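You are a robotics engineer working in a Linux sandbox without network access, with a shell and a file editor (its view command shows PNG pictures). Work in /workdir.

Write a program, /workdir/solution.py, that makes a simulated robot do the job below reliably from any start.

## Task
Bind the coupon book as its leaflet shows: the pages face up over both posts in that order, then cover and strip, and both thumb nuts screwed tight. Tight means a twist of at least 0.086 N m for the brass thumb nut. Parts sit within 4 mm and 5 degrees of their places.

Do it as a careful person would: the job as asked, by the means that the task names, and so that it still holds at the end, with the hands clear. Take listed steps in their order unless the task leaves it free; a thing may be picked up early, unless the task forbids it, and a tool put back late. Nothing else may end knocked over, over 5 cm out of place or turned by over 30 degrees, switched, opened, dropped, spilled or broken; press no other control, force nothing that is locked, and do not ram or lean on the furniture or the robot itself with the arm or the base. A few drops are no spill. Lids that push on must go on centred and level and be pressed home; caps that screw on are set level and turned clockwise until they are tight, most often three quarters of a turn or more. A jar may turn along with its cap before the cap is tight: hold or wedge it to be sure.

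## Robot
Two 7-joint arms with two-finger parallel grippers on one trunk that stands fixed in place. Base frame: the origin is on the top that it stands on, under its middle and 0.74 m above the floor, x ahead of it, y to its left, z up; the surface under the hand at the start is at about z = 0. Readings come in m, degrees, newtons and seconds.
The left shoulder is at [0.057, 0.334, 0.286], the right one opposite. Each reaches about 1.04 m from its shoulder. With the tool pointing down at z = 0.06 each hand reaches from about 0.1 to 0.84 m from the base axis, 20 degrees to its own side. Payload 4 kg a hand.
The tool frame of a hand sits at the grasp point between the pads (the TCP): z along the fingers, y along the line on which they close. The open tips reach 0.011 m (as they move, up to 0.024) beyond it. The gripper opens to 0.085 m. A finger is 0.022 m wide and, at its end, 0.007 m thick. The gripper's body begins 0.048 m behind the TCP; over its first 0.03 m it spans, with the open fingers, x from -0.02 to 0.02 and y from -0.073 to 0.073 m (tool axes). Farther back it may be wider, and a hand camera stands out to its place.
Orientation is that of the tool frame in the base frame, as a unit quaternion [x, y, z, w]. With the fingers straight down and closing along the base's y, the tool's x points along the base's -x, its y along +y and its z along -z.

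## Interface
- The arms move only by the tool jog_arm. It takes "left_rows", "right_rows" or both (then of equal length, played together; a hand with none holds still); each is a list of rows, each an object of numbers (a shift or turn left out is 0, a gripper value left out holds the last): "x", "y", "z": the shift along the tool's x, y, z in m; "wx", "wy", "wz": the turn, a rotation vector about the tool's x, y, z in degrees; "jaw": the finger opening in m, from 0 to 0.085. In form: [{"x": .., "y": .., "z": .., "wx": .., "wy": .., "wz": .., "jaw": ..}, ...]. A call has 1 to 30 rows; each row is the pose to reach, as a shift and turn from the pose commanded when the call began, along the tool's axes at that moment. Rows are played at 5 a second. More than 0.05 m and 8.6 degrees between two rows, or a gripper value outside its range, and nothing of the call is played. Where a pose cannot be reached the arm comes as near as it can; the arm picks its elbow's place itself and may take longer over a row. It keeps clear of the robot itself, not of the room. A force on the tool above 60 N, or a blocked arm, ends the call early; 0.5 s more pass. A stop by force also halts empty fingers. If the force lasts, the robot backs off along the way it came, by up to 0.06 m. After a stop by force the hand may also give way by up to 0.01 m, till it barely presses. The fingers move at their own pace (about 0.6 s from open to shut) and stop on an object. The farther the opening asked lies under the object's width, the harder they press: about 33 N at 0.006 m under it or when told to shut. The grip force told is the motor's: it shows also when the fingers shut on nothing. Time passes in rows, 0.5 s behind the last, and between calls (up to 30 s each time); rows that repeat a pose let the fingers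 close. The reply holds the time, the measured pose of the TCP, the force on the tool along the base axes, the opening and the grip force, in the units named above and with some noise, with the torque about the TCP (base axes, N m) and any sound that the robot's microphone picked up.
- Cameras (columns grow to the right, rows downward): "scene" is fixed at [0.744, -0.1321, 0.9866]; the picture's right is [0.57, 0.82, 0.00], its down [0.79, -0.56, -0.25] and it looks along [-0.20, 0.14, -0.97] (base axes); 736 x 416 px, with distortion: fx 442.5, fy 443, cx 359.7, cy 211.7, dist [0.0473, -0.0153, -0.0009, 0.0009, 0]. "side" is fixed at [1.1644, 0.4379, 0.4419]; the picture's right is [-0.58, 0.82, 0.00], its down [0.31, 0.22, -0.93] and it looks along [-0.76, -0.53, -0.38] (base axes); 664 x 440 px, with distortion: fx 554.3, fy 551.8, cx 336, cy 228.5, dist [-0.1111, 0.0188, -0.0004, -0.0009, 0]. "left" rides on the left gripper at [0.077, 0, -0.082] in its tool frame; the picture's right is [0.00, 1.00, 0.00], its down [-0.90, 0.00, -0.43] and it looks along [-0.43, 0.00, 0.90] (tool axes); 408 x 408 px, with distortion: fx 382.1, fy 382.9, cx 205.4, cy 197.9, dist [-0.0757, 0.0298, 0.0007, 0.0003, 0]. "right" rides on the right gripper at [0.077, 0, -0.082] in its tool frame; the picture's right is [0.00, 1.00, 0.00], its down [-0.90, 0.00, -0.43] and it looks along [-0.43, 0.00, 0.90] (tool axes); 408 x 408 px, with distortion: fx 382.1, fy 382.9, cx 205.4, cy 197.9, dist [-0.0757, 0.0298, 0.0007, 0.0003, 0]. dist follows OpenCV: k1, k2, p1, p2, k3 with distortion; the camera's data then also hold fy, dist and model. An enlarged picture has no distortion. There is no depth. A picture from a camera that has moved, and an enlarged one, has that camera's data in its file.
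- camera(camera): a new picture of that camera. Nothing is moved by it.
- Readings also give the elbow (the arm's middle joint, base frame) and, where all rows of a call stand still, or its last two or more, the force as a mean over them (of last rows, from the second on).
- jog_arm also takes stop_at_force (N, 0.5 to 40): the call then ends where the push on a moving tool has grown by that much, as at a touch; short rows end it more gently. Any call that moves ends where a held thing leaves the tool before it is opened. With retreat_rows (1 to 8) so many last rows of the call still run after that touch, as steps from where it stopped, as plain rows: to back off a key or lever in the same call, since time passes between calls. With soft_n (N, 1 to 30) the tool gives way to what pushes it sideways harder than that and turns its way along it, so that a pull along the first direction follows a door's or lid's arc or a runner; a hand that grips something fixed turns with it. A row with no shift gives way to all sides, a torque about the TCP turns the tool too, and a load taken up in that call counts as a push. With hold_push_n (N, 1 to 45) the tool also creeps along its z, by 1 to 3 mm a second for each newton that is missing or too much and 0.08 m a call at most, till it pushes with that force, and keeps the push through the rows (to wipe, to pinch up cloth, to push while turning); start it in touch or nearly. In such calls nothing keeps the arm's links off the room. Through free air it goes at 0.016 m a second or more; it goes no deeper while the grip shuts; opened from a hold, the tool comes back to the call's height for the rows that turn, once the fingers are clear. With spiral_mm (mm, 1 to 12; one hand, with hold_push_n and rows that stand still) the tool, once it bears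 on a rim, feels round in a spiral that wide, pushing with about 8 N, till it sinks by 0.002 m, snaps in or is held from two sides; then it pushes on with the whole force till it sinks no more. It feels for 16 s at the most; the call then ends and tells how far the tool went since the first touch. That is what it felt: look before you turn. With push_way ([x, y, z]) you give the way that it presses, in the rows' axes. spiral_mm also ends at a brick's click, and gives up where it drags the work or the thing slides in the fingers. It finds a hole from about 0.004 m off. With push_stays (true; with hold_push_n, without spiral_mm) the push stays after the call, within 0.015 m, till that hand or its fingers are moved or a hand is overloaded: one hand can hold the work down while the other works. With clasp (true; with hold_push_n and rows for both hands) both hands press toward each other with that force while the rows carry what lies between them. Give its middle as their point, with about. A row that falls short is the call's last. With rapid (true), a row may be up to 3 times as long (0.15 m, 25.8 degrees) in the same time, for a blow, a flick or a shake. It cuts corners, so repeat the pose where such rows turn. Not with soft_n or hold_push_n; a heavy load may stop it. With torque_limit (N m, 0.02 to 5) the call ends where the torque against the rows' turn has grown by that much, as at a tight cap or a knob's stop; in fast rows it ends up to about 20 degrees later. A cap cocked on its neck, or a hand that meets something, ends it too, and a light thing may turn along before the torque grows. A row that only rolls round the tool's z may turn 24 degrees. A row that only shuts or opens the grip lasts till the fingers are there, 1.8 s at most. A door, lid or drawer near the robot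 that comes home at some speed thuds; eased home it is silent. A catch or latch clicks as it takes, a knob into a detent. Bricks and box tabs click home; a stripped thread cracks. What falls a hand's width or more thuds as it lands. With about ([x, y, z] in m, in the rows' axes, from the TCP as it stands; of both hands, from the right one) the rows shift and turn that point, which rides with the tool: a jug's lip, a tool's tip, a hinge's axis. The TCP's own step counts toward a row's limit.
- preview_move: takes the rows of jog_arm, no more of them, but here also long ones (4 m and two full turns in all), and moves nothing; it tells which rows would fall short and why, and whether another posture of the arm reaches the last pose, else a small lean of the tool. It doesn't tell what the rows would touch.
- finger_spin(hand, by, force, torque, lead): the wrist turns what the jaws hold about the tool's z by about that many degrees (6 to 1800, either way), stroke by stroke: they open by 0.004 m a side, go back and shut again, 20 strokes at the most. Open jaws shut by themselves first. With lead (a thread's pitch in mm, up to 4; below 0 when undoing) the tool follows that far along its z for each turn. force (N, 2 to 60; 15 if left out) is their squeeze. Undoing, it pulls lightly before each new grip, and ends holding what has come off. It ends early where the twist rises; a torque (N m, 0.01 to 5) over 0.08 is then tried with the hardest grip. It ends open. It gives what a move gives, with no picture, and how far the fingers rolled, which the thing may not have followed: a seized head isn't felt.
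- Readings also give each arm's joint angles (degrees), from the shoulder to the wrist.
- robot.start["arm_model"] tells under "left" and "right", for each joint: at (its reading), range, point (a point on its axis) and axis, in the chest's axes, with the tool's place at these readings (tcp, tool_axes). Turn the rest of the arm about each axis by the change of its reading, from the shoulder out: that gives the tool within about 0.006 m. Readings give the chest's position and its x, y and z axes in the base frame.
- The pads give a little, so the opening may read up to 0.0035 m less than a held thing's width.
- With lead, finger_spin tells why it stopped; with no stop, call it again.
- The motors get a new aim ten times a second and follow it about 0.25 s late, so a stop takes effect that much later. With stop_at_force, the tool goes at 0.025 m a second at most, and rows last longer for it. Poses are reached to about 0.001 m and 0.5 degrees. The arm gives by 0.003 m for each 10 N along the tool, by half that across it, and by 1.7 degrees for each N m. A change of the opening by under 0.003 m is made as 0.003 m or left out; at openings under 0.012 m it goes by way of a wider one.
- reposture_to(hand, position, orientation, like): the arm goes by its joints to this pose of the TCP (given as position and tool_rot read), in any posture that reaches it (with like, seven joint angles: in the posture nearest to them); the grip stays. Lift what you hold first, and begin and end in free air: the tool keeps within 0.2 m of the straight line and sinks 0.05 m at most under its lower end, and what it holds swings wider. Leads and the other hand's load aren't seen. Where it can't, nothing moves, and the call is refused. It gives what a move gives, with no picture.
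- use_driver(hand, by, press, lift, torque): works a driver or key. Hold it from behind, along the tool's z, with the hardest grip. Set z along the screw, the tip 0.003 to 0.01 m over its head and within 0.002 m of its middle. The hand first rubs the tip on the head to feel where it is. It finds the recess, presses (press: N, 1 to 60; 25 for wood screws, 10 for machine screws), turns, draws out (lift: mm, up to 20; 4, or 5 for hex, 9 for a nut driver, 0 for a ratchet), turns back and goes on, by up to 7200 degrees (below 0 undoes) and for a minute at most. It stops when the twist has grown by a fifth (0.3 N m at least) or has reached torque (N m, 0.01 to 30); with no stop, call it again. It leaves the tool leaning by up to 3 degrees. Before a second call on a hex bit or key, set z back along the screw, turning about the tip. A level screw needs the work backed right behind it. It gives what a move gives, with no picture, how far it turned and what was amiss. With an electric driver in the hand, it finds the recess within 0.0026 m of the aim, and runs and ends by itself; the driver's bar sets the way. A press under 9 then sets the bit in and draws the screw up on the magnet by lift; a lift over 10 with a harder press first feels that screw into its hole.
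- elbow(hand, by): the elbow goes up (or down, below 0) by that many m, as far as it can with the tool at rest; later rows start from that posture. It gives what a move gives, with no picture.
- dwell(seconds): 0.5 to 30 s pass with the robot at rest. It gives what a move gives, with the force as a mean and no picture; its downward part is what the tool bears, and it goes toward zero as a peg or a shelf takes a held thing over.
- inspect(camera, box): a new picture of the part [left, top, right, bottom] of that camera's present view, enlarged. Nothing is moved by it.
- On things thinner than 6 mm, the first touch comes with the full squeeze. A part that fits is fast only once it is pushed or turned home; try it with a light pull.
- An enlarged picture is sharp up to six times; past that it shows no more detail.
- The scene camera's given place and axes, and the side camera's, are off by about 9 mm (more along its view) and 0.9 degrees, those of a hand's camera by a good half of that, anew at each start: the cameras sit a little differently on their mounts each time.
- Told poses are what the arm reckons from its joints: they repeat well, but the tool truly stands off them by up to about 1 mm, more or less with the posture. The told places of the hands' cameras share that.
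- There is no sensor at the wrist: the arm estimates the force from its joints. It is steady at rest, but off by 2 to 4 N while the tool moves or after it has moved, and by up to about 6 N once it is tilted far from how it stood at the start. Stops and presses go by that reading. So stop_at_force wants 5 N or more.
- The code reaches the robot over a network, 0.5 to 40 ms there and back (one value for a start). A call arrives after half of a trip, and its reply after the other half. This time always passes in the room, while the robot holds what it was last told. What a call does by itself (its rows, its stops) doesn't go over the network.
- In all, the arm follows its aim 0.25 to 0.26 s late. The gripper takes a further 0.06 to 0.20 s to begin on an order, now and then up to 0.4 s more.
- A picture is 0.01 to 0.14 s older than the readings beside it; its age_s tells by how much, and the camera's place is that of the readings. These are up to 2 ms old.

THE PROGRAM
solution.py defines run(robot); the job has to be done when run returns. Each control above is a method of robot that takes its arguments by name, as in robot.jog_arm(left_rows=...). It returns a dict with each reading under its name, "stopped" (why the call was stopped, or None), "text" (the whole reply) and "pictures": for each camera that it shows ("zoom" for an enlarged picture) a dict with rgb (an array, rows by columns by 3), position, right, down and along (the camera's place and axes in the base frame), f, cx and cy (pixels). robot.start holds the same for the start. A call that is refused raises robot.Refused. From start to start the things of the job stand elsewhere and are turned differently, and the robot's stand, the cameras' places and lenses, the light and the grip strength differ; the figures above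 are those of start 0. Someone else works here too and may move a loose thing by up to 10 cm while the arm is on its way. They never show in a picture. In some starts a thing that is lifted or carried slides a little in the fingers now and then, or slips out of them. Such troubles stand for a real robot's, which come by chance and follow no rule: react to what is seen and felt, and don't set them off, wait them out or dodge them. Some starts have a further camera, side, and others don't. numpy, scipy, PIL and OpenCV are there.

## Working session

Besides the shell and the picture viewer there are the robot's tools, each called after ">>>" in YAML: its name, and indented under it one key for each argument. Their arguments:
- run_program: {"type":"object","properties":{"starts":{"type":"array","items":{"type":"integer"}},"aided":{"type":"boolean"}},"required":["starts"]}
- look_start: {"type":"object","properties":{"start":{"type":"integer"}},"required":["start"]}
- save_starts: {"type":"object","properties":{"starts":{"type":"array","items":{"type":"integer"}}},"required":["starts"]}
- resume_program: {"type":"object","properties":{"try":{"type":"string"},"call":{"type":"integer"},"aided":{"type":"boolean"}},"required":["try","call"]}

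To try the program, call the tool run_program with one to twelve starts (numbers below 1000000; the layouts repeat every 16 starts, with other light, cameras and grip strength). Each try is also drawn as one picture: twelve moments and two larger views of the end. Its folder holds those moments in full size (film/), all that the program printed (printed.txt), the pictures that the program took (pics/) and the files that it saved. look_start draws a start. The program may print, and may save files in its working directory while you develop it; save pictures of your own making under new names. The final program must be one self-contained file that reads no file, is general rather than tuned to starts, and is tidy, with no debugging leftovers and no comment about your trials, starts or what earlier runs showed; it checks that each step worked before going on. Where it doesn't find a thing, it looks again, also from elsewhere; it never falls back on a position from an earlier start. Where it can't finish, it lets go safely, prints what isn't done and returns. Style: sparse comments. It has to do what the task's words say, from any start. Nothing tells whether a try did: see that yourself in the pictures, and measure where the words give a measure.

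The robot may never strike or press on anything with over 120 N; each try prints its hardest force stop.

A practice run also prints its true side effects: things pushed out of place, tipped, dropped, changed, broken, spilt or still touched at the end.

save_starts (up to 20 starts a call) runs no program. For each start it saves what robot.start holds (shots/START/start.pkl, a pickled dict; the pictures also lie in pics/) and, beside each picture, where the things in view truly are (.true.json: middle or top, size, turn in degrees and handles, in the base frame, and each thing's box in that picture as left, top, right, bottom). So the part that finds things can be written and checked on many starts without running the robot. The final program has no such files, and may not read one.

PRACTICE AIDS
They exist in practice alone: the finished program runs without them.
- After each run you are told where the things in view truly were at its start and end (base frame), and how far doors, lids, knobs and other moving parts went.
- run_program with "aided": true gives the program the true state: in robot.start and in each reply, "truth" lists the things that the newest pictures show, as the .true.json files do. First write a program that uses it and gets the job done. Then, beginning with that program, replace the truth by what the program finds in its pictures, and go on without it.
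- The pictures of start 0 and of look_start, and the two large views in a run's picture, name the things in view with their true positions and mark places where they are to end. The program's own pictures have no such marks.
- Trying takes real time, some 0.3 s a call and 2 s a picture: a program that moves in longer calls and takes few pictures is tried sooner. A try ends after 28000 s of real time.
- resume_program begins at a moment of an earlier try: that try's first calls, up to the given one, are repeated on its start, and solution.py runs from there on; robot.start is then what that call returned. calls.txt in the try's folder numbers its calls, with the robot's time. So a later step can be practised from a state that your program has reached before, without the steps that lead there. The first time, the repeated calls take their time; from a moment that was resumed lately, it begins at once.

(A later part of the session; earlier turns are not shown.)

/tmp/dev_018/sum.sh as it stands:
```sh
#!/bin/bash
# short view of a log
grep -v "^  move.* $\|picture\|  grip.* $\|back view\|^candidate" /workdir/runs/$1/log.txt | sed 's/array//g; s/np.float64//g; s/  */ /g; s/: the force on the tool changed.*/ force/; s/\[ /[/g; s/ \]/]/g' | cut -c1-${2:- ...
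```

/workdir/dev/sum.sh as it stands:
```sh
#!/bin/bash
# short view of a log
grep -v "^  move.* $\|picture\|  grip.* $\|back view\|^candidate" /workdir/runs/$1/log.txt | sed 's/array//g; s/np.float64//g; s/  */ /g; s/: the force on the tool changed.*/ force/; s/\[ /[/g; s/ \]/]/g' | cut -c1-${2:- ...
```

```bash
cd /workdir; ls runs/019_start24 | grep -v "^v[0-9]"; ls runs/019_start24/film; diff /tmp/dev_018/p3_task.py dev/p3_task.py | head -300
```

```text
calls.txt
film
film.png
log.txt
pics
printed.txt
solution.py
00_0s.png
01_59s.png
02_87s.png
03_131s.png
04_166s.png
05_243s.png
06_303s.png
07_420s.png
08_525s.png
09_723s.png
10_846s.png
11_964s.png
139c139
<                  (book, (0.077, 0.029, self.stack)), (book @ shift(HOLE_X), (8 * MM, 0.027, 0.055)),
---
>                  (book, (0.077, 0.033, self.stack)), (book @ shift(HOLE_X), (8 * MM, 0.027, self.stack + STRIP.thick)),
140a141
>         boxes += [(book @ shift(*hole), (NUT_RADIUS, NUT_RADIUS, 0.055)) for hole in BACK.holes]
222c223
<         view, height = hand.look(), self.stack - self.top.thick / 2
---
>         view = hand.look()
226c227
<             T = self.fit_sheet(self.top, view, self.book[:2, 3], 0.12, min(height, 0.028))
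---
>             T = self.fit_sheet(self.top, view, self.book[:2, 3], 0.12, self.stack - self.top.thick / 2)
245,248c246,247
<         for score, T in sorted(found, key=lambda pair: -pair[0]):
<             x, y, _ = apply(inverse(self.book), T[:3, 3])
<             on_posts = small and abs(x - HOLE_X) < 0.022 and abs(y) < 0.035
<             if not on_posts and all(apart(T[:2, 3], other[:2, 3]) > 16 * MM for other in places):
---
>         for score, T in sorted(found, key=lambda pair: 0.6 * (part is NUT and self.by_post(pair[1], 0.022)) - pair[0]):
>             if all(apart(T[:2, 3], other[:2, 3]) > 16 * MM for other in places):
287,292c286,290
<             for dz in (0, -9 * MM, 12 * MM):
<                 eye = view.pose[:3, 3]
<                 T = guess.copy()
<                 T[:3, 3] += (T[:3, 3] - eye) * dz / (height - eye[2])
<                 T, met = fit(part, T, [view], reaches=(5, 4, 3, 2, 1.5, 1, 0.7), slack=(10, 10, 10, 10, 10, 15))
<                 note('sheet', part.name, round(_, 2), T[:3, 3] * 1000, heading(T), lean(T), met)  # dev
---
>             other_way = guess @ shift(2 * part.mark[:, 0].mean()) @ turn('z', 180)
>             for start, dz in itertools.product((guess, other_way), (0, -9 * MM, 12 * MM)):
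>                 T, _ = fit(part, view.slide(start, height + dz), [view], reaches=(8, 7, 6, 5, 4, 3), slack=[14] * 6)
>                 T, met = fit(part, T, [view], reaches=(4, 3, 2, 1.5, 1, 0.7), slack=[10] * 6)
>                 note('sheet', part.name, T[:3, 3] * 1000, heading(T), lean(T), met)  # dev
296c294
<                     return best
---
>                     break
310a309
>         size, stray = (0.1, 0.02) if part is STRIP else (0.07, 0.013)
312,313c311,314
<         seen = hand.look().spot(part, guess[:2, 3], span, 0.014, self.off_posts, count=3)
<         note('small', part.name, [(round(s, 2), T[:2, 3] * 1000) for s, T in seen])  # dev
---
>         wide = hand.look()
>         seen = [(score, self.onto_book(wide, T))
>                 for score, T in wide.spot(part, guess[:2, 3], span, 0.014, self.workspace, count=4)]
>         note('small', part.name, [(round(s, 2), T[:3, 3] * 1000) for s, T in seen])  # dev
315c316
<         for _, guess in seen[:2]:
---
>         for _, rough in seen[:3 if self.by_post(guess, 0.06) else 2]:
318,319c319,320
<                 view = self.look_from(hand, guess[:3, 3], yaw + side, 0.1 if part is STRIP else 0.07)
<                 for _, spotted in view.spot(part, guess[:2, 3], 0.02, guess[2, 3]):
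---
>                 view = self.look_from(hand, rough[:3, 3], yaw + side, size)
>                 for _, spotted in view.spot(part, rough[:2, 3], stray, rough[2, 3]):
322,326c323,327
<             if len(views) < 2:
<                 continue
<             T = fit_small(part, views, centres, heading(spotted))
<             if T is not None:
<                 return T if part is STRIP else self.open_end_down(hand, T, views)
---
>             T = fit_small(part, views, centres, heading(spotted)) if len(views) == 2 else None
>             if T is not None and part is STRIP:
>                 return T
>             if T is not None and not self.by_post(T, 4 * MM):
>                 return self.open_end_down(hand, T, views)
329,331c330,336
<     def off_posts(self, points):
<         x, y, _ = np.moveaxis(apply(inverse(self.book), points), -1, 0)
<         return self.workspace(points) & ~((abs(x - HOLE_X + 0.01) < 0.03) & (abs(y) < 0.036))
---
>     def onto_book(self, view, T):
>         """Where a small part that is seen at T lies, if the book is under it."""
>         high = view.slide(T, self.stack + 5 * MM)
>         return high if BACK.box(*apply(inverse(self.book), high[:3, 3])[:2]) else T
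> 
>     def by_post(self, T, reach):
>         return min(apart(T[:2, 3], post) for post in apply(self.book, BACK.holes)) < reach
362c367
<                     for yaw in heading(self.book) + np.arange(0, 360, 15) for x in (0, -2, 2, -4, 4)]
---
>                     for yaw in heading(self.book) + np.arange(0, 360, 15) for x in (0, -2, 2, -4, 4, -6, 6)]
504c509
<     def sight_posts(self, hand, view, which):
---
>     def sight_posts(self, hand, view, posts):
506,508c511,513
<         posts, best, most = Posts(self.stack - BOARD_TOP - BACK.thick, which), None, 0.4
<         for x, y in ((0, 0), (1.5, 0), (-1.5, 0), (0, 1.5), (0, -1.5)):
<             T, met = fit(posts, hand.book @ shift(x * MM, y * MM), [view], reaches=(1.5, 1.2, 1, 0.7, 0.5, 0.4),
---
>         ends, best, most = Posts(posts), None, 0.55
>         for x, y in sorted(itertools.product(range(-3, 4), repeat=2), key=np.linalg.norm):
>             T, met = fit(ends, hand.book @ shift(x * MM, y * MM), [view], reaches=(1.5, 1.2, 1, 0.7, 0.5, 0.4),
514,515c519,520
<         note('posts', None if best is None else (apply(inverse(hand.book), apply(best, posts.tips)) - posts.tips).ravel() * 1000, most, (x, y))  # dev
<         return None if best is None else apply(best, posts.tips)
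---
>         note('posts', None if best is None else (apply(inverse(hand.book), apply(best, ends.tips)) - ends.tips).ravel() * 1000, most, (x, y))  # dev
>         return None if best is None else apply(best, ends.tips)
535c540
<         expected = apply(hand.book, Posts(which=posts).tips)
---
>         expected = apply(hand.book, Posts(posts).tips)
551a557
>         hand.book = shift(*(tips - expected).mean(0)[:2]) @ hand.book
561c567
<         """Lower the held part over the posts and let go. False if it is not over them."""
---
>         """Lower the held part over the posts, and let go if it is over them."""
567c573
<                 return False
---
>                 return
571c577
<                 return True
---
>                 return
573d578
<         return False
588c593
<         """Over its post the nut sinks almost 3 mm, and the thread takes hold of it."""
---
>         """Over its post the nut sinks about 3 mm, and the thread takes hold of it."""
594c599
<         if 2 * MM < sunk < 3.2 * MM:
---
>         if 2 * MM < sunk < 3.6 * MM:
609c614
<         return level(apply(hand.book, [HOLE_X, 0, 0]), self.stack - STRIP.thick / 2, heading(hand.book))
---
>         return level(apply(hand.book, [HOLE_X, 0, 0]), self.stack + STRIP.thick / 2, heading(hand.book))
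644c649
<         seat = level(apply(hand.book, BACK.holes[post]), self.stack + NUT_HEIGHT / 2, 0)
---
>         seat = level(apply(hand.book, BACK.holes[post]), self.stack + STRIP.thick + NUT_HEIGHT / 2, 0)
646c651
<         view = hand.look(apply(hand.book, [HOLE_X, 0, self.stack - BOARD_TOP]), 0.08)
---
>         view = hand.look(raised(self.strip_seat(hand), 5 * MM)[:3, 3], 0.08)
657c662
<         G = upright(apply(hand.book, BACK.holes[post]), self.stack + 4 * MM + tip_reach(NUT.width), 0)
---
>         G = upright(apply(hand.book, BACK.holes[post]), self.stack + STRIP.thick + 4 * MM + tip_reach(NUT.width), 0)
677a683
>         jammed = False
680a687,688
>             if jammed:
>                 self.spin(hand, post, -200, 0.25)
685c693,694
<             if stopped and gap is not None and gap < 1.5 * MM:
---
>             jammed = stopped and gap is not None and gap > 2.5 * MM
>             if stopped and gap is not None and not jammed:
687,688d695
<             if stopped and gap is not None:
<                 self.spin(hand, post, -200, 0.25)
713,717c720,721
<             if self.thread(hand, part, held, posts):
<                 if self.tighten(hand, *posts) if part is NUT else self.seated(hand, part):
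<                     return hand
<                 near = level(apply(hand.book, [HOLE_X if part in SMALL else 0, 0, 0]), 0, heading(self.book))
<             elif hand.holds(part.width):
---
>             self.thread(hand, part, held, posts)
>             if hand.holds(part.width):
719a724,727
>             else:
>                 near = level(apply(hand.pose, held[:3, 3]), 0, heading(self.book))
>                 if self.tighten(hand, *posts) if part is NUT else self.seated(hand, part):
>                     return hand
727,730c735,738
<         for part in PAGES + [COVER, STRIP]:
<             self.bind(part, [0, 1])
<             self.stack += part.thick
<             self.top = self.top if part is STRIP else part
---
>         for sheet in PAGES + [COVER]:
>             self.bind(sheet, [0, 1])
>             self.top, self.stack = sheet, self.stack + sheet.thick
>         self.bind(STRIP, [0, 1])
```

```bash
cd /workdir; grep -n "" runs/019_start24/log.txt | sed 's/array//g; s/np.float64//g; s/  */ /g' | sed -n 55,135p | cut -c1-230
```

```text
55: move left [344.04 226.81 57.57] miss [0.27 0.3 0.43] [0.22 0.07 0.05] F [0.5, -1.9, -2.6] jaw 0.068 0.1 q [ -13. 36. -45. 131. -130. -32. -69.] 115.7 
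56: move left [384.21 225.29 130. ] miss [0.2 0.28 0. ] [0.23 0.11 0.05] F [-1.1, -2.8, -1.2] jaw 0.085 0.0 q [ -23. 31. -57. 120. -144. -48. -54.] 117.4 
57: picture 14
58:sheet purple page [384.02 225.22 19.09] 178.108 0.183 0.915
59:grasp purple page [344.03 226.58 32.72] 178.108 0.183 room 5.713 roll -18.626 of 9
60: move left [344.01 226.63 48.72] miss [ 0.31 0.72 -0.02] [ 0.06 -0.17 0.06] F [-0.5, -1.1, 1.8] jaw 0.067 0.0 q [ -11. 37. -43. 132. -128. -31. -71.] 120.8 
61: picture 15
62:still there [-0.25 0.24 -0.17] 0.868
63: move left [343.78 226.81 29.95] miss [-0.29 -0.48 0.65] [ 0.06 -0.06 0.06] F [0.2, -2.4, 0.6] jaw 0.067 0.0 q [ -8. 38. -38. 132. -123. -27. -76.] 124.4 
64: move left [343.77 226.82 32.72] miss [-0.28 -0.17 0.38] [ 0.06 -0.06 0.06] F [-1.3, -1.2, 0.4] jaw 0.067 0.1 q [ -8. 38. -38. 132. -124. -27. -75.] 125.1 
65: grip 0.053 -> 0.056 4.5 [-1.4, -1.4, 0.0] 
66: grip 0.067 -> 0.068 0.0 [-1.7, -1.5, 0.3] 
67: move left [343.75 226.9 57.72] miss [-0.06 -0.4 0.59] [0.06 0.06 0.06] F [-0.1, -3.1, -2.0] jaw 0.068 0.0 q [ -13. 35. -44. 131. -130. -32. -69.] 133.5 
68: move left [384.02 225.22 130. ] miss [-0.03 -0.28 0.5 ] [-0.11 0.12 0.06] F [-1.0, -2.7, -0.8] jaw 0.085 0.0 q [ -23. 31. -57. 120. -144. -48. -53.] 135.2 
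69: picture 16
70:sheet purple page [383.98 225.07 19.13] 178.08 0.435 0.892
71:grasp purple page [344.03 226.29 35.38] 178.08 0.435 room 6.97 roll -18.648 of 10
72: move left [344.06 226.17 51.38] miss [-0.47 -0.21 -0.18] [-0.08 -0. 0.09] F [-1.8, -2.3, 0.5] jaw 0.067 0.0 q [ -11. 36. -43. 131. -128. -31. -72.] 138.6 
73: picture 17
74:still there [ 0.14 0.65 -0.27] 0.894
75: move left [344.16 226.96 32.62] miss [-0.16 0.16 0.28] [-0.07 0.11 0.09] F [-0.6, -2.2, 0.2] jaw 0.067 0.0 q [ -8. 38. -38. 132. -123. -28. -76.] 143.0 
76: move left [344.17 226.94 35.38] miss [-0.66 0.36 0.12] [-0.07 0.23 0.09] F [-1.3, -1.2, -1.1] jaw 0.067 0.0 q [ -8. 38. -39. 132. -124. -28. -75.] 143.7 
77: grip 0.053 -> 0.056 4.8 [-1.3, -1.2, -1.2] 
78: grip 0.067 -> 0.068 0.0 [-1.7, -1.1, -1.1] 
79: move left [344.21 226.75 60.38] miss [-0.21 -0.05 0.92] [-0.07 0.23 0.2 ] F [-0.3, -1.3, -1.6] jaw 0.068 0.1 q [ -13. 35. -45. 131. -131. -33. -69.] 147.3 
80: move left [383.98 225.07 130. ] miss [0.23 0.36 0.8 ] [0.35 0.11 0.2 ] F [-1.9, -1.8, 0.2] jaw 0.085 0.1 q [ -22. 31. -56. 120. -144. -48. -54.] 149.0 
81: picture 18
82:sheet purple page [383.84 225.48 19.01] 178.072 0.328 0.908
83:grasp purple page [343.87 226.73 35.19] 178.072 0.328 room 6.692 roll -18.575 of 9
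84: move left [343.87 226.64 51.19] miss [-0.36 0.35 0.51] [0.13 0.01 0.09] F [-1.5, -0.8, -0.3] jaw 0.067 0.1 q [ -11. 36. -43. 131. -128. -31. -71.] 152.6 
85: picture 19
86:still there [ 0.21 -0.14 0.08] 0.911
87: move left [344.08 226.61 32.43] miss [ 0.23 0.31 -0.53] [0.13 0.13 0.09] F [-0.9, -1.3, -0.4] jaw 0.067 0.0 q [ -7. 38. -38. 132. -123. -28. -76.] 157.0 
88: move left [344.08 226.59 35.19] miss [ 0.13 0.2 -1.19] [0.13 0.13 0.21] F [-0.9, -1.8, -0.6] jaw 0.067 0.0 q [ -8. 38. -38. 132. -124. -28. -76.] 157.7 
89: grip 0.053 -> 0.056 4.7 [-0.6, -1.8, -0.1] 
90: grip 0.067 -> 0.068 0.0 [-0.2, -1.8, -0.8] 
91: move left [344.08 226.45 60.19] miss [ 0.41 -0.26 -0.6 ] [0.13 0.13 0.09] F [-1.0, -1.4, -1.3] jaw 0.068 0.0 q [ -12. 35. -44. 131. -130. -32. -70.] 165.9 
92: move left [383.84 225.48 130. ] miss [-0.25 -0.31 -0.3 ] [-0.11 0.12 -0.02] F [-2.4, -1.2, -1.4] jaw 0.085 0.1 q [ -23. 31. -56. 120. -144. -47. -53.] 167.6 
93: picture 20
94:sheet purple page [383.93 225.31 19.03] 178.277 0.067 0.912
95:grasp purple page [351.94 226.25 35.19] 178.277 0.067 room 6.995 roll -18.346 of 9
96: move left [351.94 226.23 51.19] miss [-0.03 0.23 -0.69] [-0.18 0.1 -0.23] F [-0.1, -1.7, -0.5] jaw 0.067 0.2 q [ -12. 37. -43. 130. -129. -31. -70.] 171.1 
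97: picture 21
98:still there [ 0.32 0.14 -0.03] 0.908
99: move left [352.26 226.39 32.43] miss [-0.34 0.51 0.07] [-0.18 0.1 -0.23] F [-0.6, -1.3, -0.4] jaw 0.067 0.0 q [ -8. 39. -38. 131. -124. -28. -74.] 174.7 
100: move left [352.26 226.39 35.19] miss [-0.16 -0. 0.51] [-0.06 0.22 -0.23] F [-0.7, -2.1, -0.3] jaw 0.067 0.1 q [ -9. 38. -39. 131. -125. -29. -73.] 175.4 
101: grip 0.053 -> 0.056 4.7 [-0.7, -2.0, -0.3] 
102: grip 0.067 -> 0.068 0.0 [-0.5, -2.3, -0.4] 
103: move left [352.25 226.36 60.19] miss [0.16 0.26 1.01] [-0.06 0.22 -0.11] F [-1.5, -2.4, -1.9] jaw 0.068 0.1 q [ -13. 36. -45. 130. -131. -33. -68.] 183.6 
104: move left [383.93 225.31 130. ] miss [0.09 0.5 0.5 ] [ 0. 0.23 -0.23] F [-0.8, -1.2, -1.9] jaw 0.085 0.1 q [ -23. 31. -56. 120. -144. -47. -53.] 185.3 
105: picture 22
106:sheet purple page [384.1 225.03 18.82] 178.232 0.417 0.902
107:grasp purple page [352.11 225.9 34.98] 178.232 0.417 room 6.97 roll -18.351 of 9
108: move left [352.1 225.78 50.98] miss [-0.01 -0.22 0.32] [ 0.04 -0.02 0.05] F [-0.5, -2.6, -1.4] jaw 0.067 0.0 q [ -11. 37. -43. 130. -129. -32. -70.] 188.8 
109: picture 23
110:still there [-0.1 0.47 0.12] 0.918
111: move left [352.01 226.39 32.21] miss [-0.3 0.3 -0.21] [0.04 0.09 0.05] F [-0.5, -0.5, -0.3] jaw 0.067 0.1 q [ -8. 39. -38. 131. -124. -29. -75.] 193.2 
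112: move left [352.01 226.37 34.98] miss [-0.31 0.08 -0.37] [0.04 0.21 0.05] F [-1.0, -2.0, -0.9] jaw 0.067 0.1 q [ -8. 38. -39. 131. -124. -29. -74.] 193.9 
113: grip 0.053 -> 0.056 4.5 [-0.8, -1.9, -1.0] 
114: grip 0.067 -> 0.068 0.0 [-0.9, -1.9, -1.0] 
115: move left [352. 226.19 59.97] miss [-0.39 0.3 0.13] [-0.07 0.21 0.05] F [-1.8, -1.1, -2.1] jaw 0.068 0.0 q [ -12. 36. -45. 130. -131. -33. -69.] 202.5 
116: move left [352. 226.19 85. ] miss [-0.39 0.3 -0.2 ] [0.04 0.21 0.05] F [-0.6, -0.8, -2.0] jaw 0.068 0.0 q [ -16. 33. -50. 128. -136. -38. -64.] 204.0 
117: move left [360. 470. 380.] miss [-2.09 -0.12 -0.19] [-0.04 0.23 0.04] F [-1.4, -2.6, -1.8] jaw 0.085 0.0 q [ -75. 5. -54. 90. -176. -87. 0.] 209.8 
118: move right [469.16 100.15 200. ] miss [1.14 0.15 0.69] [-0. 0.34 -0.13] F [0.4, 0.4, -1.4] jaw 0.085 0.1 q [ 25. 53. -53. 60. -140. -83. -70.] 214.7 
119: move right [384.1 225.03 130. ] miss [ 1.5 -0.32 0.69] [0.12 0.46 0.16] F [-2.3, -1.0, -1.2] jaw 0.085 0.1 q [ 43. 62. -49. 52. -137. -80. -82.] 216.8 
120: picture 24
121:sheet purple page [384.26 225.3 19.02] 177.939 0.283 0.922
122:grasp purple page [362.26 226.01 35.17] 177.939 0.283 room 6.98 roll -63.467 of 9
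123: move right [362.24 225.94 51.17] miss [ 1.64 -0.72 0.42] [-0.04 0.29 -0. ] F [-2.4, -0.2, -1.5] jaw 0.067 0.0 q [ 44. 66. -46. 60. -135. -70. -88.] 220.4 
124: picture 25
125:still there [0.02 0.12 0.01] 0.932
126: move right [362.28 226.15 32.41] miss [ 0.53 0.23 -0.21] [-0.04 0.29 -0. ] F [-1.9, 0.6, 0.2] jaw 0.067 0.0 q [ 44. 67. -46. 61. -134. -68. -88.] 224.9 
127: move right [362.28 226.14 35.17] miss [ 0.35 0.83 -0.67] [-0.04 0.29 -0. ] F [-0.3, 1.6, 0.8] jaw 0.067 0.1 q [ 44. 67. -46. 61. -134. -68. -88.] 225.6 
128: grip 0.053 -> 0.056 5.5 [-0.7, 2.6, 1.9] 
129: move right [362.28 226.14 50.17] miss [ 0.72 -0.19 0.42] [ 0.07 0.29 -0. ] F [-0.8, 1.6, -0.9] jaw 0.056 5.2 q [ 44. 66. -46. 60. -135. -70. -88.] 232.6 
130: move right [429.86 100.34 76.8 ] miss [0.04 0.44 0.4 ] [-0.07 0.17 0.08] F [-1.6, 1.0, 0.2] jaw 0.056 4.9 q [ 26. 58. -49. 77. -135. -65. -80.] 236.2 
131: picture 26
132: picture 27
133: move right [409.41 100.4 85. ] miss [0.09 0.8 0.2 ] [0.12 0.34 0.08] F [-2.0, 1.4, 0.4] jaw 0.085 0.0 q [ 26. 56. -50. 80. -135. -65. -83.] 238.2 
134: picture 28
135:seated purple page [ 0.85 -0.06 2.04 1.02 -0.06 1.7 ] -0.235 1.785 [0.58 0.54 0.55] True
```

View /workdir/runs/019_start24/film.png

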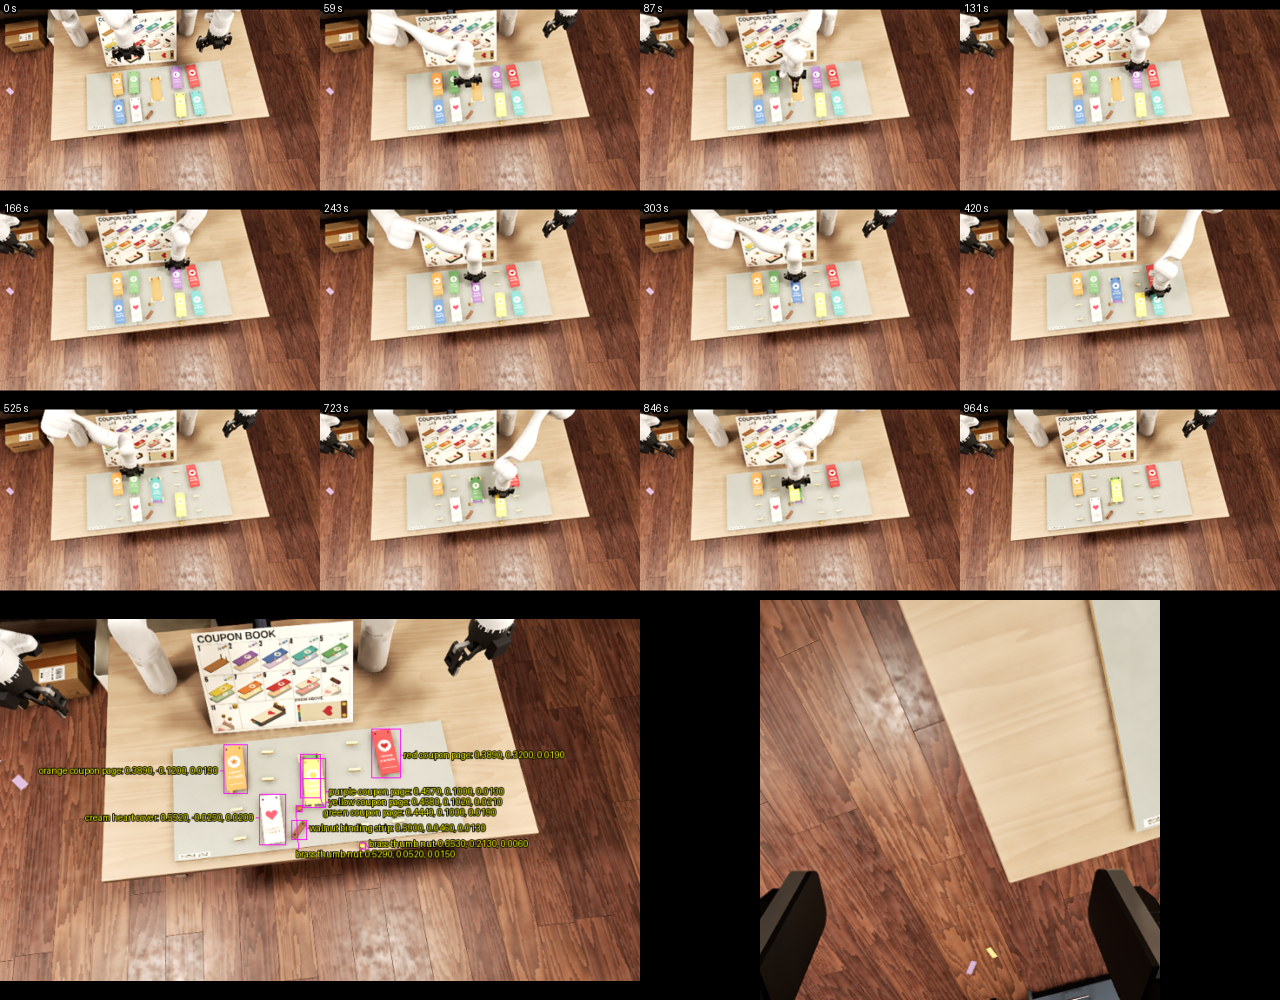

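```bash
cd /workdir; for r in runs/018* runs/019* runs/017* runs/013*; do echo $r; grep "  grip" $r/log.txt | awk '$5>1.5 {printf "%s->%s:%s ", $2,$4,$5}' | cut -c1-420; echo; done
```

```text
runs/018_start18
0.053->0.056:17.6 0.053->0.056:17.6 0.053->0.056:17.5 0.053->0.056:17.6 0.053->0.056:17.5 0.053->0.056:17.4 0.053->0.056:17.3 0.053->0.056:17.5 0.053->0.056:18.2 0.011->0.015:17.8 0.011->0.014:17.7 

runs/018_start19
0.053->0.056:18.4 0.053->0.056:18.2 0.053->0.056:18.3 0.053->0.056:19.0 0.053->0.056:17.8 0.053->0.056:18.5 0.053->0.056:19.0 0.053->0.056:18.7 0.053->0.056:19.5 0.011->0.015:18.5 0.011->0.015:18.9 0.011->0.015:18.6 

runs/018_start20
0.053->0.056:18.5 0.053->0.056:19.4 0.053->0.056:19.2 0.053->0.056:17.7 0.053->0.056:18.6 0.053->0.056:19.2 0.053->0.056:19.2 0.053->0.056:18.7 0.053->0.056:19.6 0.053->0.056:20.2 0.011->0.014:19.1 0.011->0.015:18.8 

runs/018_start21
0.053->0.056:18.2 0.053->0.056:19.1 0.053->0.056:19.2 0.053->0.056:18.3 0.053->0.056:19.2 0.053->0.056:18.4 0.053->0.056:18.8 0.053->0.056:19.0 0.053->0.056:19.8 0.053->0.056:19.0 0.053->0.056:19.1 0.053->0.056:20.6 0.053->0.056:20.2 0.011->0.015:19.4 0.011->0.014:19.4 0.011->0.015:18.0 

runs/018_start31
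0.053->0.056:17.0 0.053->0.056:16.7 0.053->0.056:16.8 0.053->0.056:16.6 0.053->0.056:16.5 0.053->0.056:17.0 0.053->0.056:16.9 0.053->0.056:18.0 0.053->0.056:17.9 0.053->0.056:17.9 0.053->0.056:18.0 0.011->0.015:18.1 0.011->0.014:17.0 0.011->0.014:17.8 

runs/019_start17
0.053->0.056:17.9 0.053->0.056:18.5 0.053->0.056:19.8 0.053->0.056:18.7 0.053->0.056:18.1 0.053->0.056:18.3 0.053->0.056:17.8 0.053->0.056:18.1 0.053->0.056:19.4 0.053->0.056:18.9 0.053->0.056:18.7 0.053->0.056:17.9 0.053->0.056:19.4 0.053->0.057:18.4 

runs/019_start23
0.053->0.056:19.8 0.053->0.056:20.5 0.053->0.056:17.3 0.053->0.056:20.7 0.053->0.056:20.0 0.053->0.056:20.4 0.053->0.056:20.7 0.053->0.056:20.1 0.053->0.056:17.0 0.053->0.056:20.6 0.053->0.056:20.7 0.053->0.056:17.3 0.053->0.056:20.8 0.053->0.056:16.8 0.053->0.056:20.4 0.053->0.056:21.1 

runs/019_start24
0.053->0.056:4.5 0.053->0.056:4.5 0.053->0.056:4.8 0.053->0.056:4.7 0.053->0.056:4.7 0.053->0.056:4.5 0.053->0.056:5.5 0.053->0.056:4.9 0.053->0.056:4.8 0.053->0.056:5.3 0.053->0.056:4.6 0.053->0.056:5.2 0.053->0.056:4.8 0.053->0.056:4.7 0.053->0.056:5.1 0.053->0.056:4.2 0.053->0.056:4.7 0.053->0.056:4.3 0.053->0.056:4.3 0.053->0.056:5.0 0.053->0.056:4.7 0.053->0.056:4.4 0.053->0.056:4.7 0.053->0.056:4.7 0.053->0.056

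runs/019_start28
0.053->0.056:16.5 0.053->0.056:17.0 0.053->0.056:17.6 0.053->0.056:17.3 0.053->0.056:17.5 0.053->0.056:17.7 0.053->0.056:16.7 0.053->0.056:18.0 0.053->0.056:18.2 0.053->0.056:19.2 0.053->0.054:4.5 0.053->0.056:18.5 0.053->0.056:18.3 0.011->0.015:19.5 

runs/019_start29
0.053->0.056:18.0 0.053->0.056:18.0 0.053->0.056:17.7 0.053->0.056:17.8 0.053->0.056:17.5 0.053->0.056:17.4 0.053->0.056:17.9 0.053->0.056:17.7 0.053->0.056:18.3 0.053->0.056:17.8 0.053->0.056:17.3 0.053->0.056:17.7 0.053->0.056:17.7 0.053->0.056:17.6 0.053->0.056:17.4 0.053->0.056:17.3 0.053->0.056:17.5 0.053->0.056:17.7 

runs/019_start42
0.053->0.056:17.2 0.053->0.056:17.6 0.053->0.056:17.8 0.053->0.056:18.0 0.053->0.056:17.7 0.053->0.056:16.8 0.053->0.056:17.2 0.053->0.056:17.2 0.053->0.056:17.6 0.053->0.056:17.5 0.053->0.056:17.4 

runs/017_start15
0.053->0.056:19.5 0.053->0.056:21.3 0.053->0.056:20.1 0.011->0.015:19.5 0.011->0.014:19.6 0.011->0.014:19.4 

runs/013_start0
0.053->0.056:18.4 0.053->0.056:18.3 0.053->0.056:18.7 0.053->0.056:18.2 0.053->0.056:18.6 0.053->0.056:18.0 0.053->0.056:18.0 0.053->0.056:18.8 0.053->0.056:19.5 0.011->0.014:18.7 0.011->0.015:18.4 

runs/013_start15
0.053->0.056:17.7 0.053->0.056:18.4 0.053->0.056:18.0 0.053->0.056:17.8 0.053->0.056:18.2 0.053->0.056:18.1 0.053->0.056:17.6 0.053->0.056:17.3 

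runs/013_start3
0.053->0.056:18.8 0.053->0.056:17.8 0.053->0.056:18.0 0.053->0.056:17.9 0.053->0.056:17.5 0.053->0.056:17.6 0.053->0.056:18.3 0.053->0.056:17.7 0.053->0.056:18.9 0.011->0.015:18.9 0.011->0.015:18.3 0.011->0.014:17.9 0.011->0.014:18.2 0.011->0.014:18.8 0.011->0.015:16.8 
```

```bash
cd /workdir; for r in 28 17; do echo "=== $r"; cat runs/019_start$r/printed.txt | tail -3; dev/sum.sh 019_start$r 170 | grep -v "^sheet\|preview\|^still\|^small\|^fit\|^shade" | head -70; done
```

```text
=== 28
Not done: the nut would not go over the posts
mount right [-5.97 3.28 3.88] [0.27 -0.09 -0.39] [440.77 -100.13 10.5] -179.868 0.81
mount left [-5.6 -2.31 2.32] [-0.18 0.46 -0.72] [439.91 -100.25 10.5] -179.766 0.779
grasp purple page [345.12 25.99 32.5] 178.255 0.339 room 6.004 roll -45.166 of 10
held purple page [-39.66 -0.42 13.64] [-0.04 0.21 0.28] 0.851 (0, 0, 0) was [-39.69 0. 13.4]
posts [0.03 0.05 0.09 -0.08 0.05 0.11] 0.784 (0, 0)
held purple page [-39.48 -0.48 13.46] [-0.2 0.11 0.31] 0.774 (0, 0, 0) was [-39.66 -0.42 13.64]
sunk 25.976 holes [0.56 -0.57]
seated purple page [-0.59 0.16 -0.18 -0.66 0.16 -0.45] 0.109 0.48 [0.75 0.64 0.65] True
grasp blue page [506.62 -323.2 33.35] -176.888 0.226 room 6.985 roll 1.736 of 10
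held blue page [-45.84 0.11 14.11] [0.66 0.34 -0.28] 0.805 (0, 0, 0) was [-45.65 0. 13.46]
posts [-0.62 0.07 0.49 -0.67 0.07 0.47] 0.929 (0, 0)
 move right [395.49 -100.34 35.63] miss [0.54 0.49 17.27] [-0.09 0.11 0.3] F [-1.4, 0.2, -0.6] jaw 0.056 17.0 q [5. 44. -43. 113. -134. -41. -76.] 165.1 stopped in row 9 
held blue page [-45.97 0.21 13.97] [-0.07 0.7 -0.16] 0.79 (0, 0, 0) was [-45.84 0.11 14.11]
sunk 6.717 holes [0.56 -0.41]
seated blue page [0.46 0.24 0.34 0.42 0.24 0.42] 0.064 0.174 [0.8 0.8 0.79] True
grasp teal page [506.27 117.69 32.74] -177.738 0.142 room 6.985 roll -27.972 of 11
INJECT drop teal page [-0.68 11.01]
seated teal page [-0.12 0.62 -1.85 -0.4 0.62 -2.07] 0.424 0.899 [0.4 0.35 0.23] True
grasp green page [345.66 -223.03 33.] 177.122 0.158 room 5.683 roll -23.906 of 9
held green page [-40.49 -0.05 14.11] [-1.15 0.18 0.16] 0.847 (0, 0, 0) was [-40.29 0. 14.11]
posts [0.06 0.01 0.29 0.02 0.01 0.27] 0.891 (0, 0)
 move right [400.84 -100.07 39.9] miss [0.39 -0.53 12.21] [0. -0.07 -0.23] F [0.1, 1.7, -2.4] jaw 0.056 17.1 q [6. 44. -43. 111. -135. -44. -76.] 243.1 stopped in row 9 (
held green page [-40.38 -0.33 14.71] [-2.01 1.42 0.13] 0.791 (0, 0, 0) was [-40.49 -0.05 14.11]
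sunk 6.783 holes [0.48 0.64]
seated green page [0.56 -0.53 0.36 0.52 -0.53 0.4] 0.064 0.116 [0.83 0.83 0.51] True
grasp yellow page [506.83 26.99 32.56] 177.074 0.051 room 6.994 roll -41.673 of 11
held yellow page [-46.26 -0.1 12.61] [-0.95 0.24 0.05] 0.906 (0, 0, 0) was [-46.16 0. 13.18]
posts [-0.07 -0.29 0.5 0.01 -0.29 0.48] 0.841 (0, 0)
 move right [395.09 -99.78 41.79] miss [0.78 -0.05 9.01] [0.15 0.22 0.16] F [-0.5, 0.7, -2.0] jaw 0.056 17.4 q [7. 44. -43. 112. -134. -43. -77.] 274.6 stopped in row 10 
held yellow page [-46.25 0.13 13.13] [-1.12 1.37 -0.03] 0.882 (0, 0, 0) was [-46.26 -0.1 12.61]
sunk 7.203 holes [0.73 0.21]
seated yellow page [0.57 -0.23 0.05 0.39 -0.23 0.] 0.262 0.088 [0.91 0.9 0.44] True
grasp orange page [345.58 -321.76 32.92] -177.898 0.442 room 6.345 roll -0.326 of 10
held orange page [-40.36 -0.28 13.76] [-0.97 -0.28 0.22] 0.874 (0, 0, 0) was [-39.92 0. 14.11]
posts [-0.24 -0.05 0.12 -0.27 -0.05 0.12] 0.745 (0, 0)
 move right [401.37 -99.59 43.81] miss [-0.19 1.39 8.36] [-0.29 0.16 -0.06] F [-0.4, 1.6, -1.6] jaw 0.056 17.9 q [7. 44. -42. 111. -136. -44. -75.] 306.8 stopped in row 9
held orange page [-40.68 -0.01 14.94] [-1.07 1.73 0.16] 0.877 (0, 0, 0) was [-40.36 -0.28 13.76]
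sunk 6.581 holes [0.43 -0.82]
seated orange page [0.87 0.79 0.35 0.8 0.79 0.35] 0.111 0.344 [0.77 0.66 0.33] True
grasp red page [345.29 117.46 32.79] -176.735 0.173 room 6.697 roll -40.176 of 10
held red page [-40.14 0.21 13.61] [0.68 -0.09 -0.48] 0.884 (0, 0, 0) was [-39.85 0. 13.78]
posts [-0.53 0.23 0.08 -0.55 0.23 0.07] 0.825 (0, 0)
held red page [-40.37 -0.06 13.82] [0.84 0.35 -0.4] 0.785 (0, 0, 0) was [-40.14 0.21 13.61]
sunk 13.493 holes [0.65 0.19]
seated red page [0.59 0.09 0.23 0.66 0.09 0.29] -0.116 0.2 [0.81 0.81 0.57] True
grasp cover [506.62 -227.17 33.76] -177.902 0.198 room 6.98 roll -11.268 of 11
INJECT drop cover [3.87 10.18]
seated cover [-1.35 0.8 -1.09 -0.84 0.8 -0.65] -0.737 2.328 [0.32 0.38 0.25] True
book None
grasp cover [405.78 -109.69 58.1] -179.997 8.416 room 4.603 roll -32.718 of 10
held cover [-47.13 0.1 14.11] [0.3 -0.11 -0.11] 0.915 (0, 0, 0) was [-46.87 0. 13.39]
posts [0.51 0.33 0.5 0.39 0.33 0.49] 0.838 (0, 0)
held cover [-47.21 0.14 13.79] [0.23 -0.26 -0.19] 0.92 (0, 0, 0) was [-47.13 0.1 14.11]
sunk 13.643 holes [0.19 0.18]
seated cover [0.14 -0.32 -0.23 0.05 -0.32 -0.23] 0.137 0.117 [0.94 0.94 0.94] True
grasp strip [617.66 -42.61 31.61] -97.613 0.745 room 8.164 roll 54.929 of 10
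INJECT drop strip [5.28 -7.84]
seated strip [-0.55 -0.23 4.32 -0.99 -0.23 4.72] 0.655 1.395 [0.26 0.34 0.33] True
book (([-0.35, 0.08]), (0.1361238913174586))
grasp strip [392.4 -101.33 49.22] 0.922 0.0 room -0.011 roll 146.172 of 5
grasp strip [393.24 -102.07 56.45] 1.696 0.0 room -0.716 roll 147.099 of 5
grasp strip [398.74 -90.3 52.28] 2.328 0.0 room 0.903 roll 146.834 of 2
lay 0.455 [445.34 -402.98 32.45] -119.766 70.306
 move right [445.34 -402.98 26.45] miss [-4.12 -1.28 2.64] [0.03 -0.15 -0.03] F [-1.1, 1.7, -1.8] jaw 0.056 18.5 q [-8. 68. -41. 90. -120. -96. 1.] 783.6 stopped in row 1
grasp strip [440.35 -410.21 30.62] -119.723 0.858 room 7.245 roll 71.52 of 10
held strip [-2.92 0.21 17.42] [0.05 0.98 -0.17] 0.943 (0, 0, 0) was [-2.61 0. 17.25]
posts [-0.29 0.04 0.44 -0.34 0.04 0.43] 0.771 (0, 0)
held strip [-2.47 0.13 17.32] [-0.28 1.5 -0.53] 0.722 (0, 0, 0) was [-2.92 0.21 17.42]
sunk 15.498 holes [-0.65 -0.27]
seated strip [0.49 0.42 -0.61 0.65 0.41 -0.18] -0.232 1.573 [0.73 0.48 0.37] True
=== 17
Not done: the strip was not found
mount right [3.65 4.34 -3.39] [-0.1 -0.01 -0.86] [452.82 41.91 10.5] 135.522 0.742
mount left [-5.01 -1.11 3.91] [0.13 0.46 -0.02] [453.25 42.03 10.5] 135.23 0.765
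grasp purple page [475.46 198.51 33.09] 133.247 0.261 room 6.541 roll 28.812 of 10
held purple page [-40.19 0.03 14.14] [0.3 0.22 -0.21] 0.848 (0, 0, 0) was [-39.9 0. 13.95]
posts [-0.09 0.04 0. -0.06 0.04 0.01] 0.816 (0, 0)
 move left [424.73 70.31 34.39] miss [0.92 -0.11 17.91] [-0.31 0.03 0.1] F [1.1, 1.1, -1.1] jaw 0.056 18.1 q [4. 51. -52. 104. -128. -51. -35.] 116.4 stopped in row 9 (le
held purple page [-40.14 -0.23 14.99] [-0.01 2.33 -0.14] 0.835 (0, 0, 0) was [-40.19 0.03 14.14]
sunk 6.221 holes [0.4 -0.71]
seated purple page [-0.02 0.43 0.37 -0.18 0.43 0.19] 0.24 0.267 [0.85 0.65 0.66] True
grasp blue page [341.94 -162.68 32.85] 138.501 0.233 room 6.974 roll -72.515 of 11
held blue page [-46.02 0.52 13.12] [0.47 -0.2 -0.54] 0.921 (0, 0, 0) was [-45.52 0. 12.99]
posts [-0.46 -0.46 0.44 -0.43 -0.46 0.45] 0.827 (0, 0)
held blue page [-45.9 0.62 12.92] [0.82 -0.04 -0.62] 0.795 (0, 0, 0) was [-46.02 0.52 13.12]
sunk 24.074 holes [0.23 -0.4]
seated blue page [-0.24 0.44 0.59 -0.05 0.44 0.5] -0.282 0.184 [0.87 0.87 0.87] True
grasp teal page [653.87 149.85 33.28] 137.255 0.231 room 6.976 roll 25.598 of 11
held teal page [-46.88 -0.28 13.63] [0.33 -0.04 -0.15] 0.89 (0, 0, 0) was [-46.57 0. 13.89]
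posts [-0.59 0.05 0.46 -0.5 0.05 0.45] 0.853 (0, 0)
 move left [420.56 74.75 37.38] miss [0.78 -1.04 21.71] [0.18 0.07 0.02] F [-0.2, 0.9, -0.4] jaw 0.056 20.1 q [3. 50. -53. 105. -128. -52. -36.] 201.9 stopped in row 6 (l
held teal page [-46.51 -0.18 13.94] [0.4 0.21 -0.16] 0.781 (0, 0, 0) was [-46.88 -0.28 13.63]
sunk 1.051 holes [0.88 0.39]
held teal page [-46.77 -0.16 13.92] [0.35 0.01 -0.09] 0.833 (0, 0, 0) was [-46.88 -0.28 13.63]
posts [-0.01 -0.2 0.18 0.1 -0.2 0.18] 0.874 (0, 0)
held teal page [-46.65 -0.22 14.11] [0.26 -0. -0.01] 0.811 (0, 0, 0) was [-46.77 -0.16 13.92]
sunk 22.719 holes [-0.04 -0.01]
seated teal page [-0.52 0.59 0.48 -0.39 0.59 0.21] -0.199 0.411 [0.85 0.85 0.85] True
grasp green page [298.99 22.11 32.96] 132.25 0.209 room 4.983 roll -4.442 of 8
INJECT drop green page [-4.69 5.1]
seated green page [-0.19 0.36 -1.73 -0.02 0.36 -1.73] -0.26 0.599 [0.48 0.39 0.19] True
grasp yellow page [589.87 85.42 33.04] 132.287 0.465 room 6.946 roll 22.704 of 11
held yellow page [-45.97 -0.18 15.79] [-0.73 3.2 -0.08] 0.89 (0, 0, 0) was [-45.74 0. 13.12]
held yellow page [-46.21 0.02 15.85] [-0.96 3.1 -0.15] 0.891 (0, 0, 0) was [-45.97 -0.18 15.79]
posts [-0.16 0.33 0.13 -0.22 0.33 0.13] 0.849 (0, 0)
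 move left [420.54 74.7 42.31] miss [0.69 -0.05 9.36] [0.11 -0.03 0.01] F [0.2, 1.9, -0.2] jaw 0.056 18.5 q [2. 50. -52. 108. -126. -46. -37.] 273.3 stopped in row 9 (lef
held yellow page [-46.7 -0.14 16.03] [-1.41 3.77 -0.16] 0.885 (0, 0, 0) was [-46.21 0.02 15.85]
sunk 6.808 holes [0.61 -0.37]
seated yellow page [0.7 -0.34 0.07 0.67 -0.34 -0.07] 0.048 0.223 [0.93 0.93 0.53] True
grasp orange page [228.95 -47.75 33.17] 137.523 0.245 room 5.245 roll -101.484 of 9
held orange page [-40.71 0.34 13.32] [0.35 -0.36 -0.38] 0.902 (0, 0, 0) was [-40.06 0. 13.02]
posts [-0.42 -0.01 0.05 -0.4 -0.01 0.04] 0.844 (0, 0)
held orange page [-40.65 -0.17 13.31] [0.3 -0.45 -0.4] 0.887 (0, 0, 0) was [-40.71 0.34 13.32]
sunk 15.961 holes [-0.22 0.69]
seated orange page [0.87 -0.2 0.01 1.07 -0.2 -0.06] -0.301 0.097 [0.88 0.88 0.45] True
grasp red page [540.04 263.14 31.79] 138.329 0.463 room 4.961 roll 33.323 of 8
held red page [-39.89 -0.14 13.07] [0.35 0.55 -0.09] 0.905 (0, 0, 0) was [-39.82 0. 14.08]
posts [0.05 -0.45 0.08 0.18 -0.45 0.08] 0.791 (0, 0)
 move left [425.51 69.96 45.49] miss [0.65 -0.13 5.81] [0.08 -0.11 0.29] F [1.3, 1.2, 0.1] jaw 0.056 17.4 q [4. 51. -52. 104. -128. -51. -36.] 358.6 stopped in row 9 (lef
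held red page [-40.12 -0.11 13.91] [0.11 1.97 -0.22] 0.881 (0, 0, 0) was [-39.89 -0.14 13.07]
sunk 6.515 holes [0.66 -0.55]
seated red page [-0.01 -0.4 0.06 0.31 -0.4 -0.02] -0.486 0.123 [0.92 0.92 0.45] True
grasp cover [409.65 -94.58 34.36] 137.547 0.404 room 6.959 roll -76.627 of 11
INJECT drop cover [-2.83 1.66]
seated cover [-0.82 -0.42 0.46 -0.19 -0.43 -0.11] -0.935 0.875 [0.48 0.48 0.48] True
grasp strip [407.87 86.88 40.16] 134.668 9.041 room -5.113 roll 10.11 of 5
INJECT drop strip [-5.39 -4.7]
seated strip [0.61 -0.02 7.13 0.46 -0.02 6.76] 0.222 1.076 [0.24 0.25 0.28] True
book (([25.94, -19.98]), (-0.7730186502813239))
grasp strip [423.68 79.27 39.32] 134.544 12.522 room -5.159 roll 10.718 of 5
held strip [1.68 0.33 17.51] [-2.1 -5.46 -1.08] 0.832 (0, 0, 0) was [1. 0. 19.26]
held strip [1.81 0.65 17.82] [-3.59 -11.5 -2.] 0.821 (0, 0, 0) was [1.68 0.33 17.51]
held strip [-1.75 0.28 21.71] [-3.54 -8.55 -2.45] 0.669 (-4, 3, 0) was [1.81 0.65 17.82]
held strip [-2.17 0.36 21.72] [-3.73 -6.71 -2.68] 0.824 (0, 0, 0) was [-1.75 0.28 21.71]
posts None 0.55 (3, 3)
held strip [1.98 0.22 20.14] [-2.86 -6.75 -2.05] 0.691 (4, 0, 0) was [-2.17 0.36 21.72]
sunk 12.793 holes [-2.79 2.51]
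held strip [-6.03 0.58 26.36] [-2.61 -25.36 -1.23] 0.637 (-4, 3, -12) was [-2.17 0.36 21.72]
held strip [-5.03 1.01 25.08] [-1.78 -25.6 -0.89] 0.846 (0, 0, 0) was [-6.03 0.58 26.36]
posts None 0.55 (3, 3)
held strip [-3.93 0.94 23.94] [-0.43 -21.8 -0.31] 0.648 (9, -3, 12) was [-5.03 1.01 25.08]
sunk 13.179 holes [-0.48 0.1]
```

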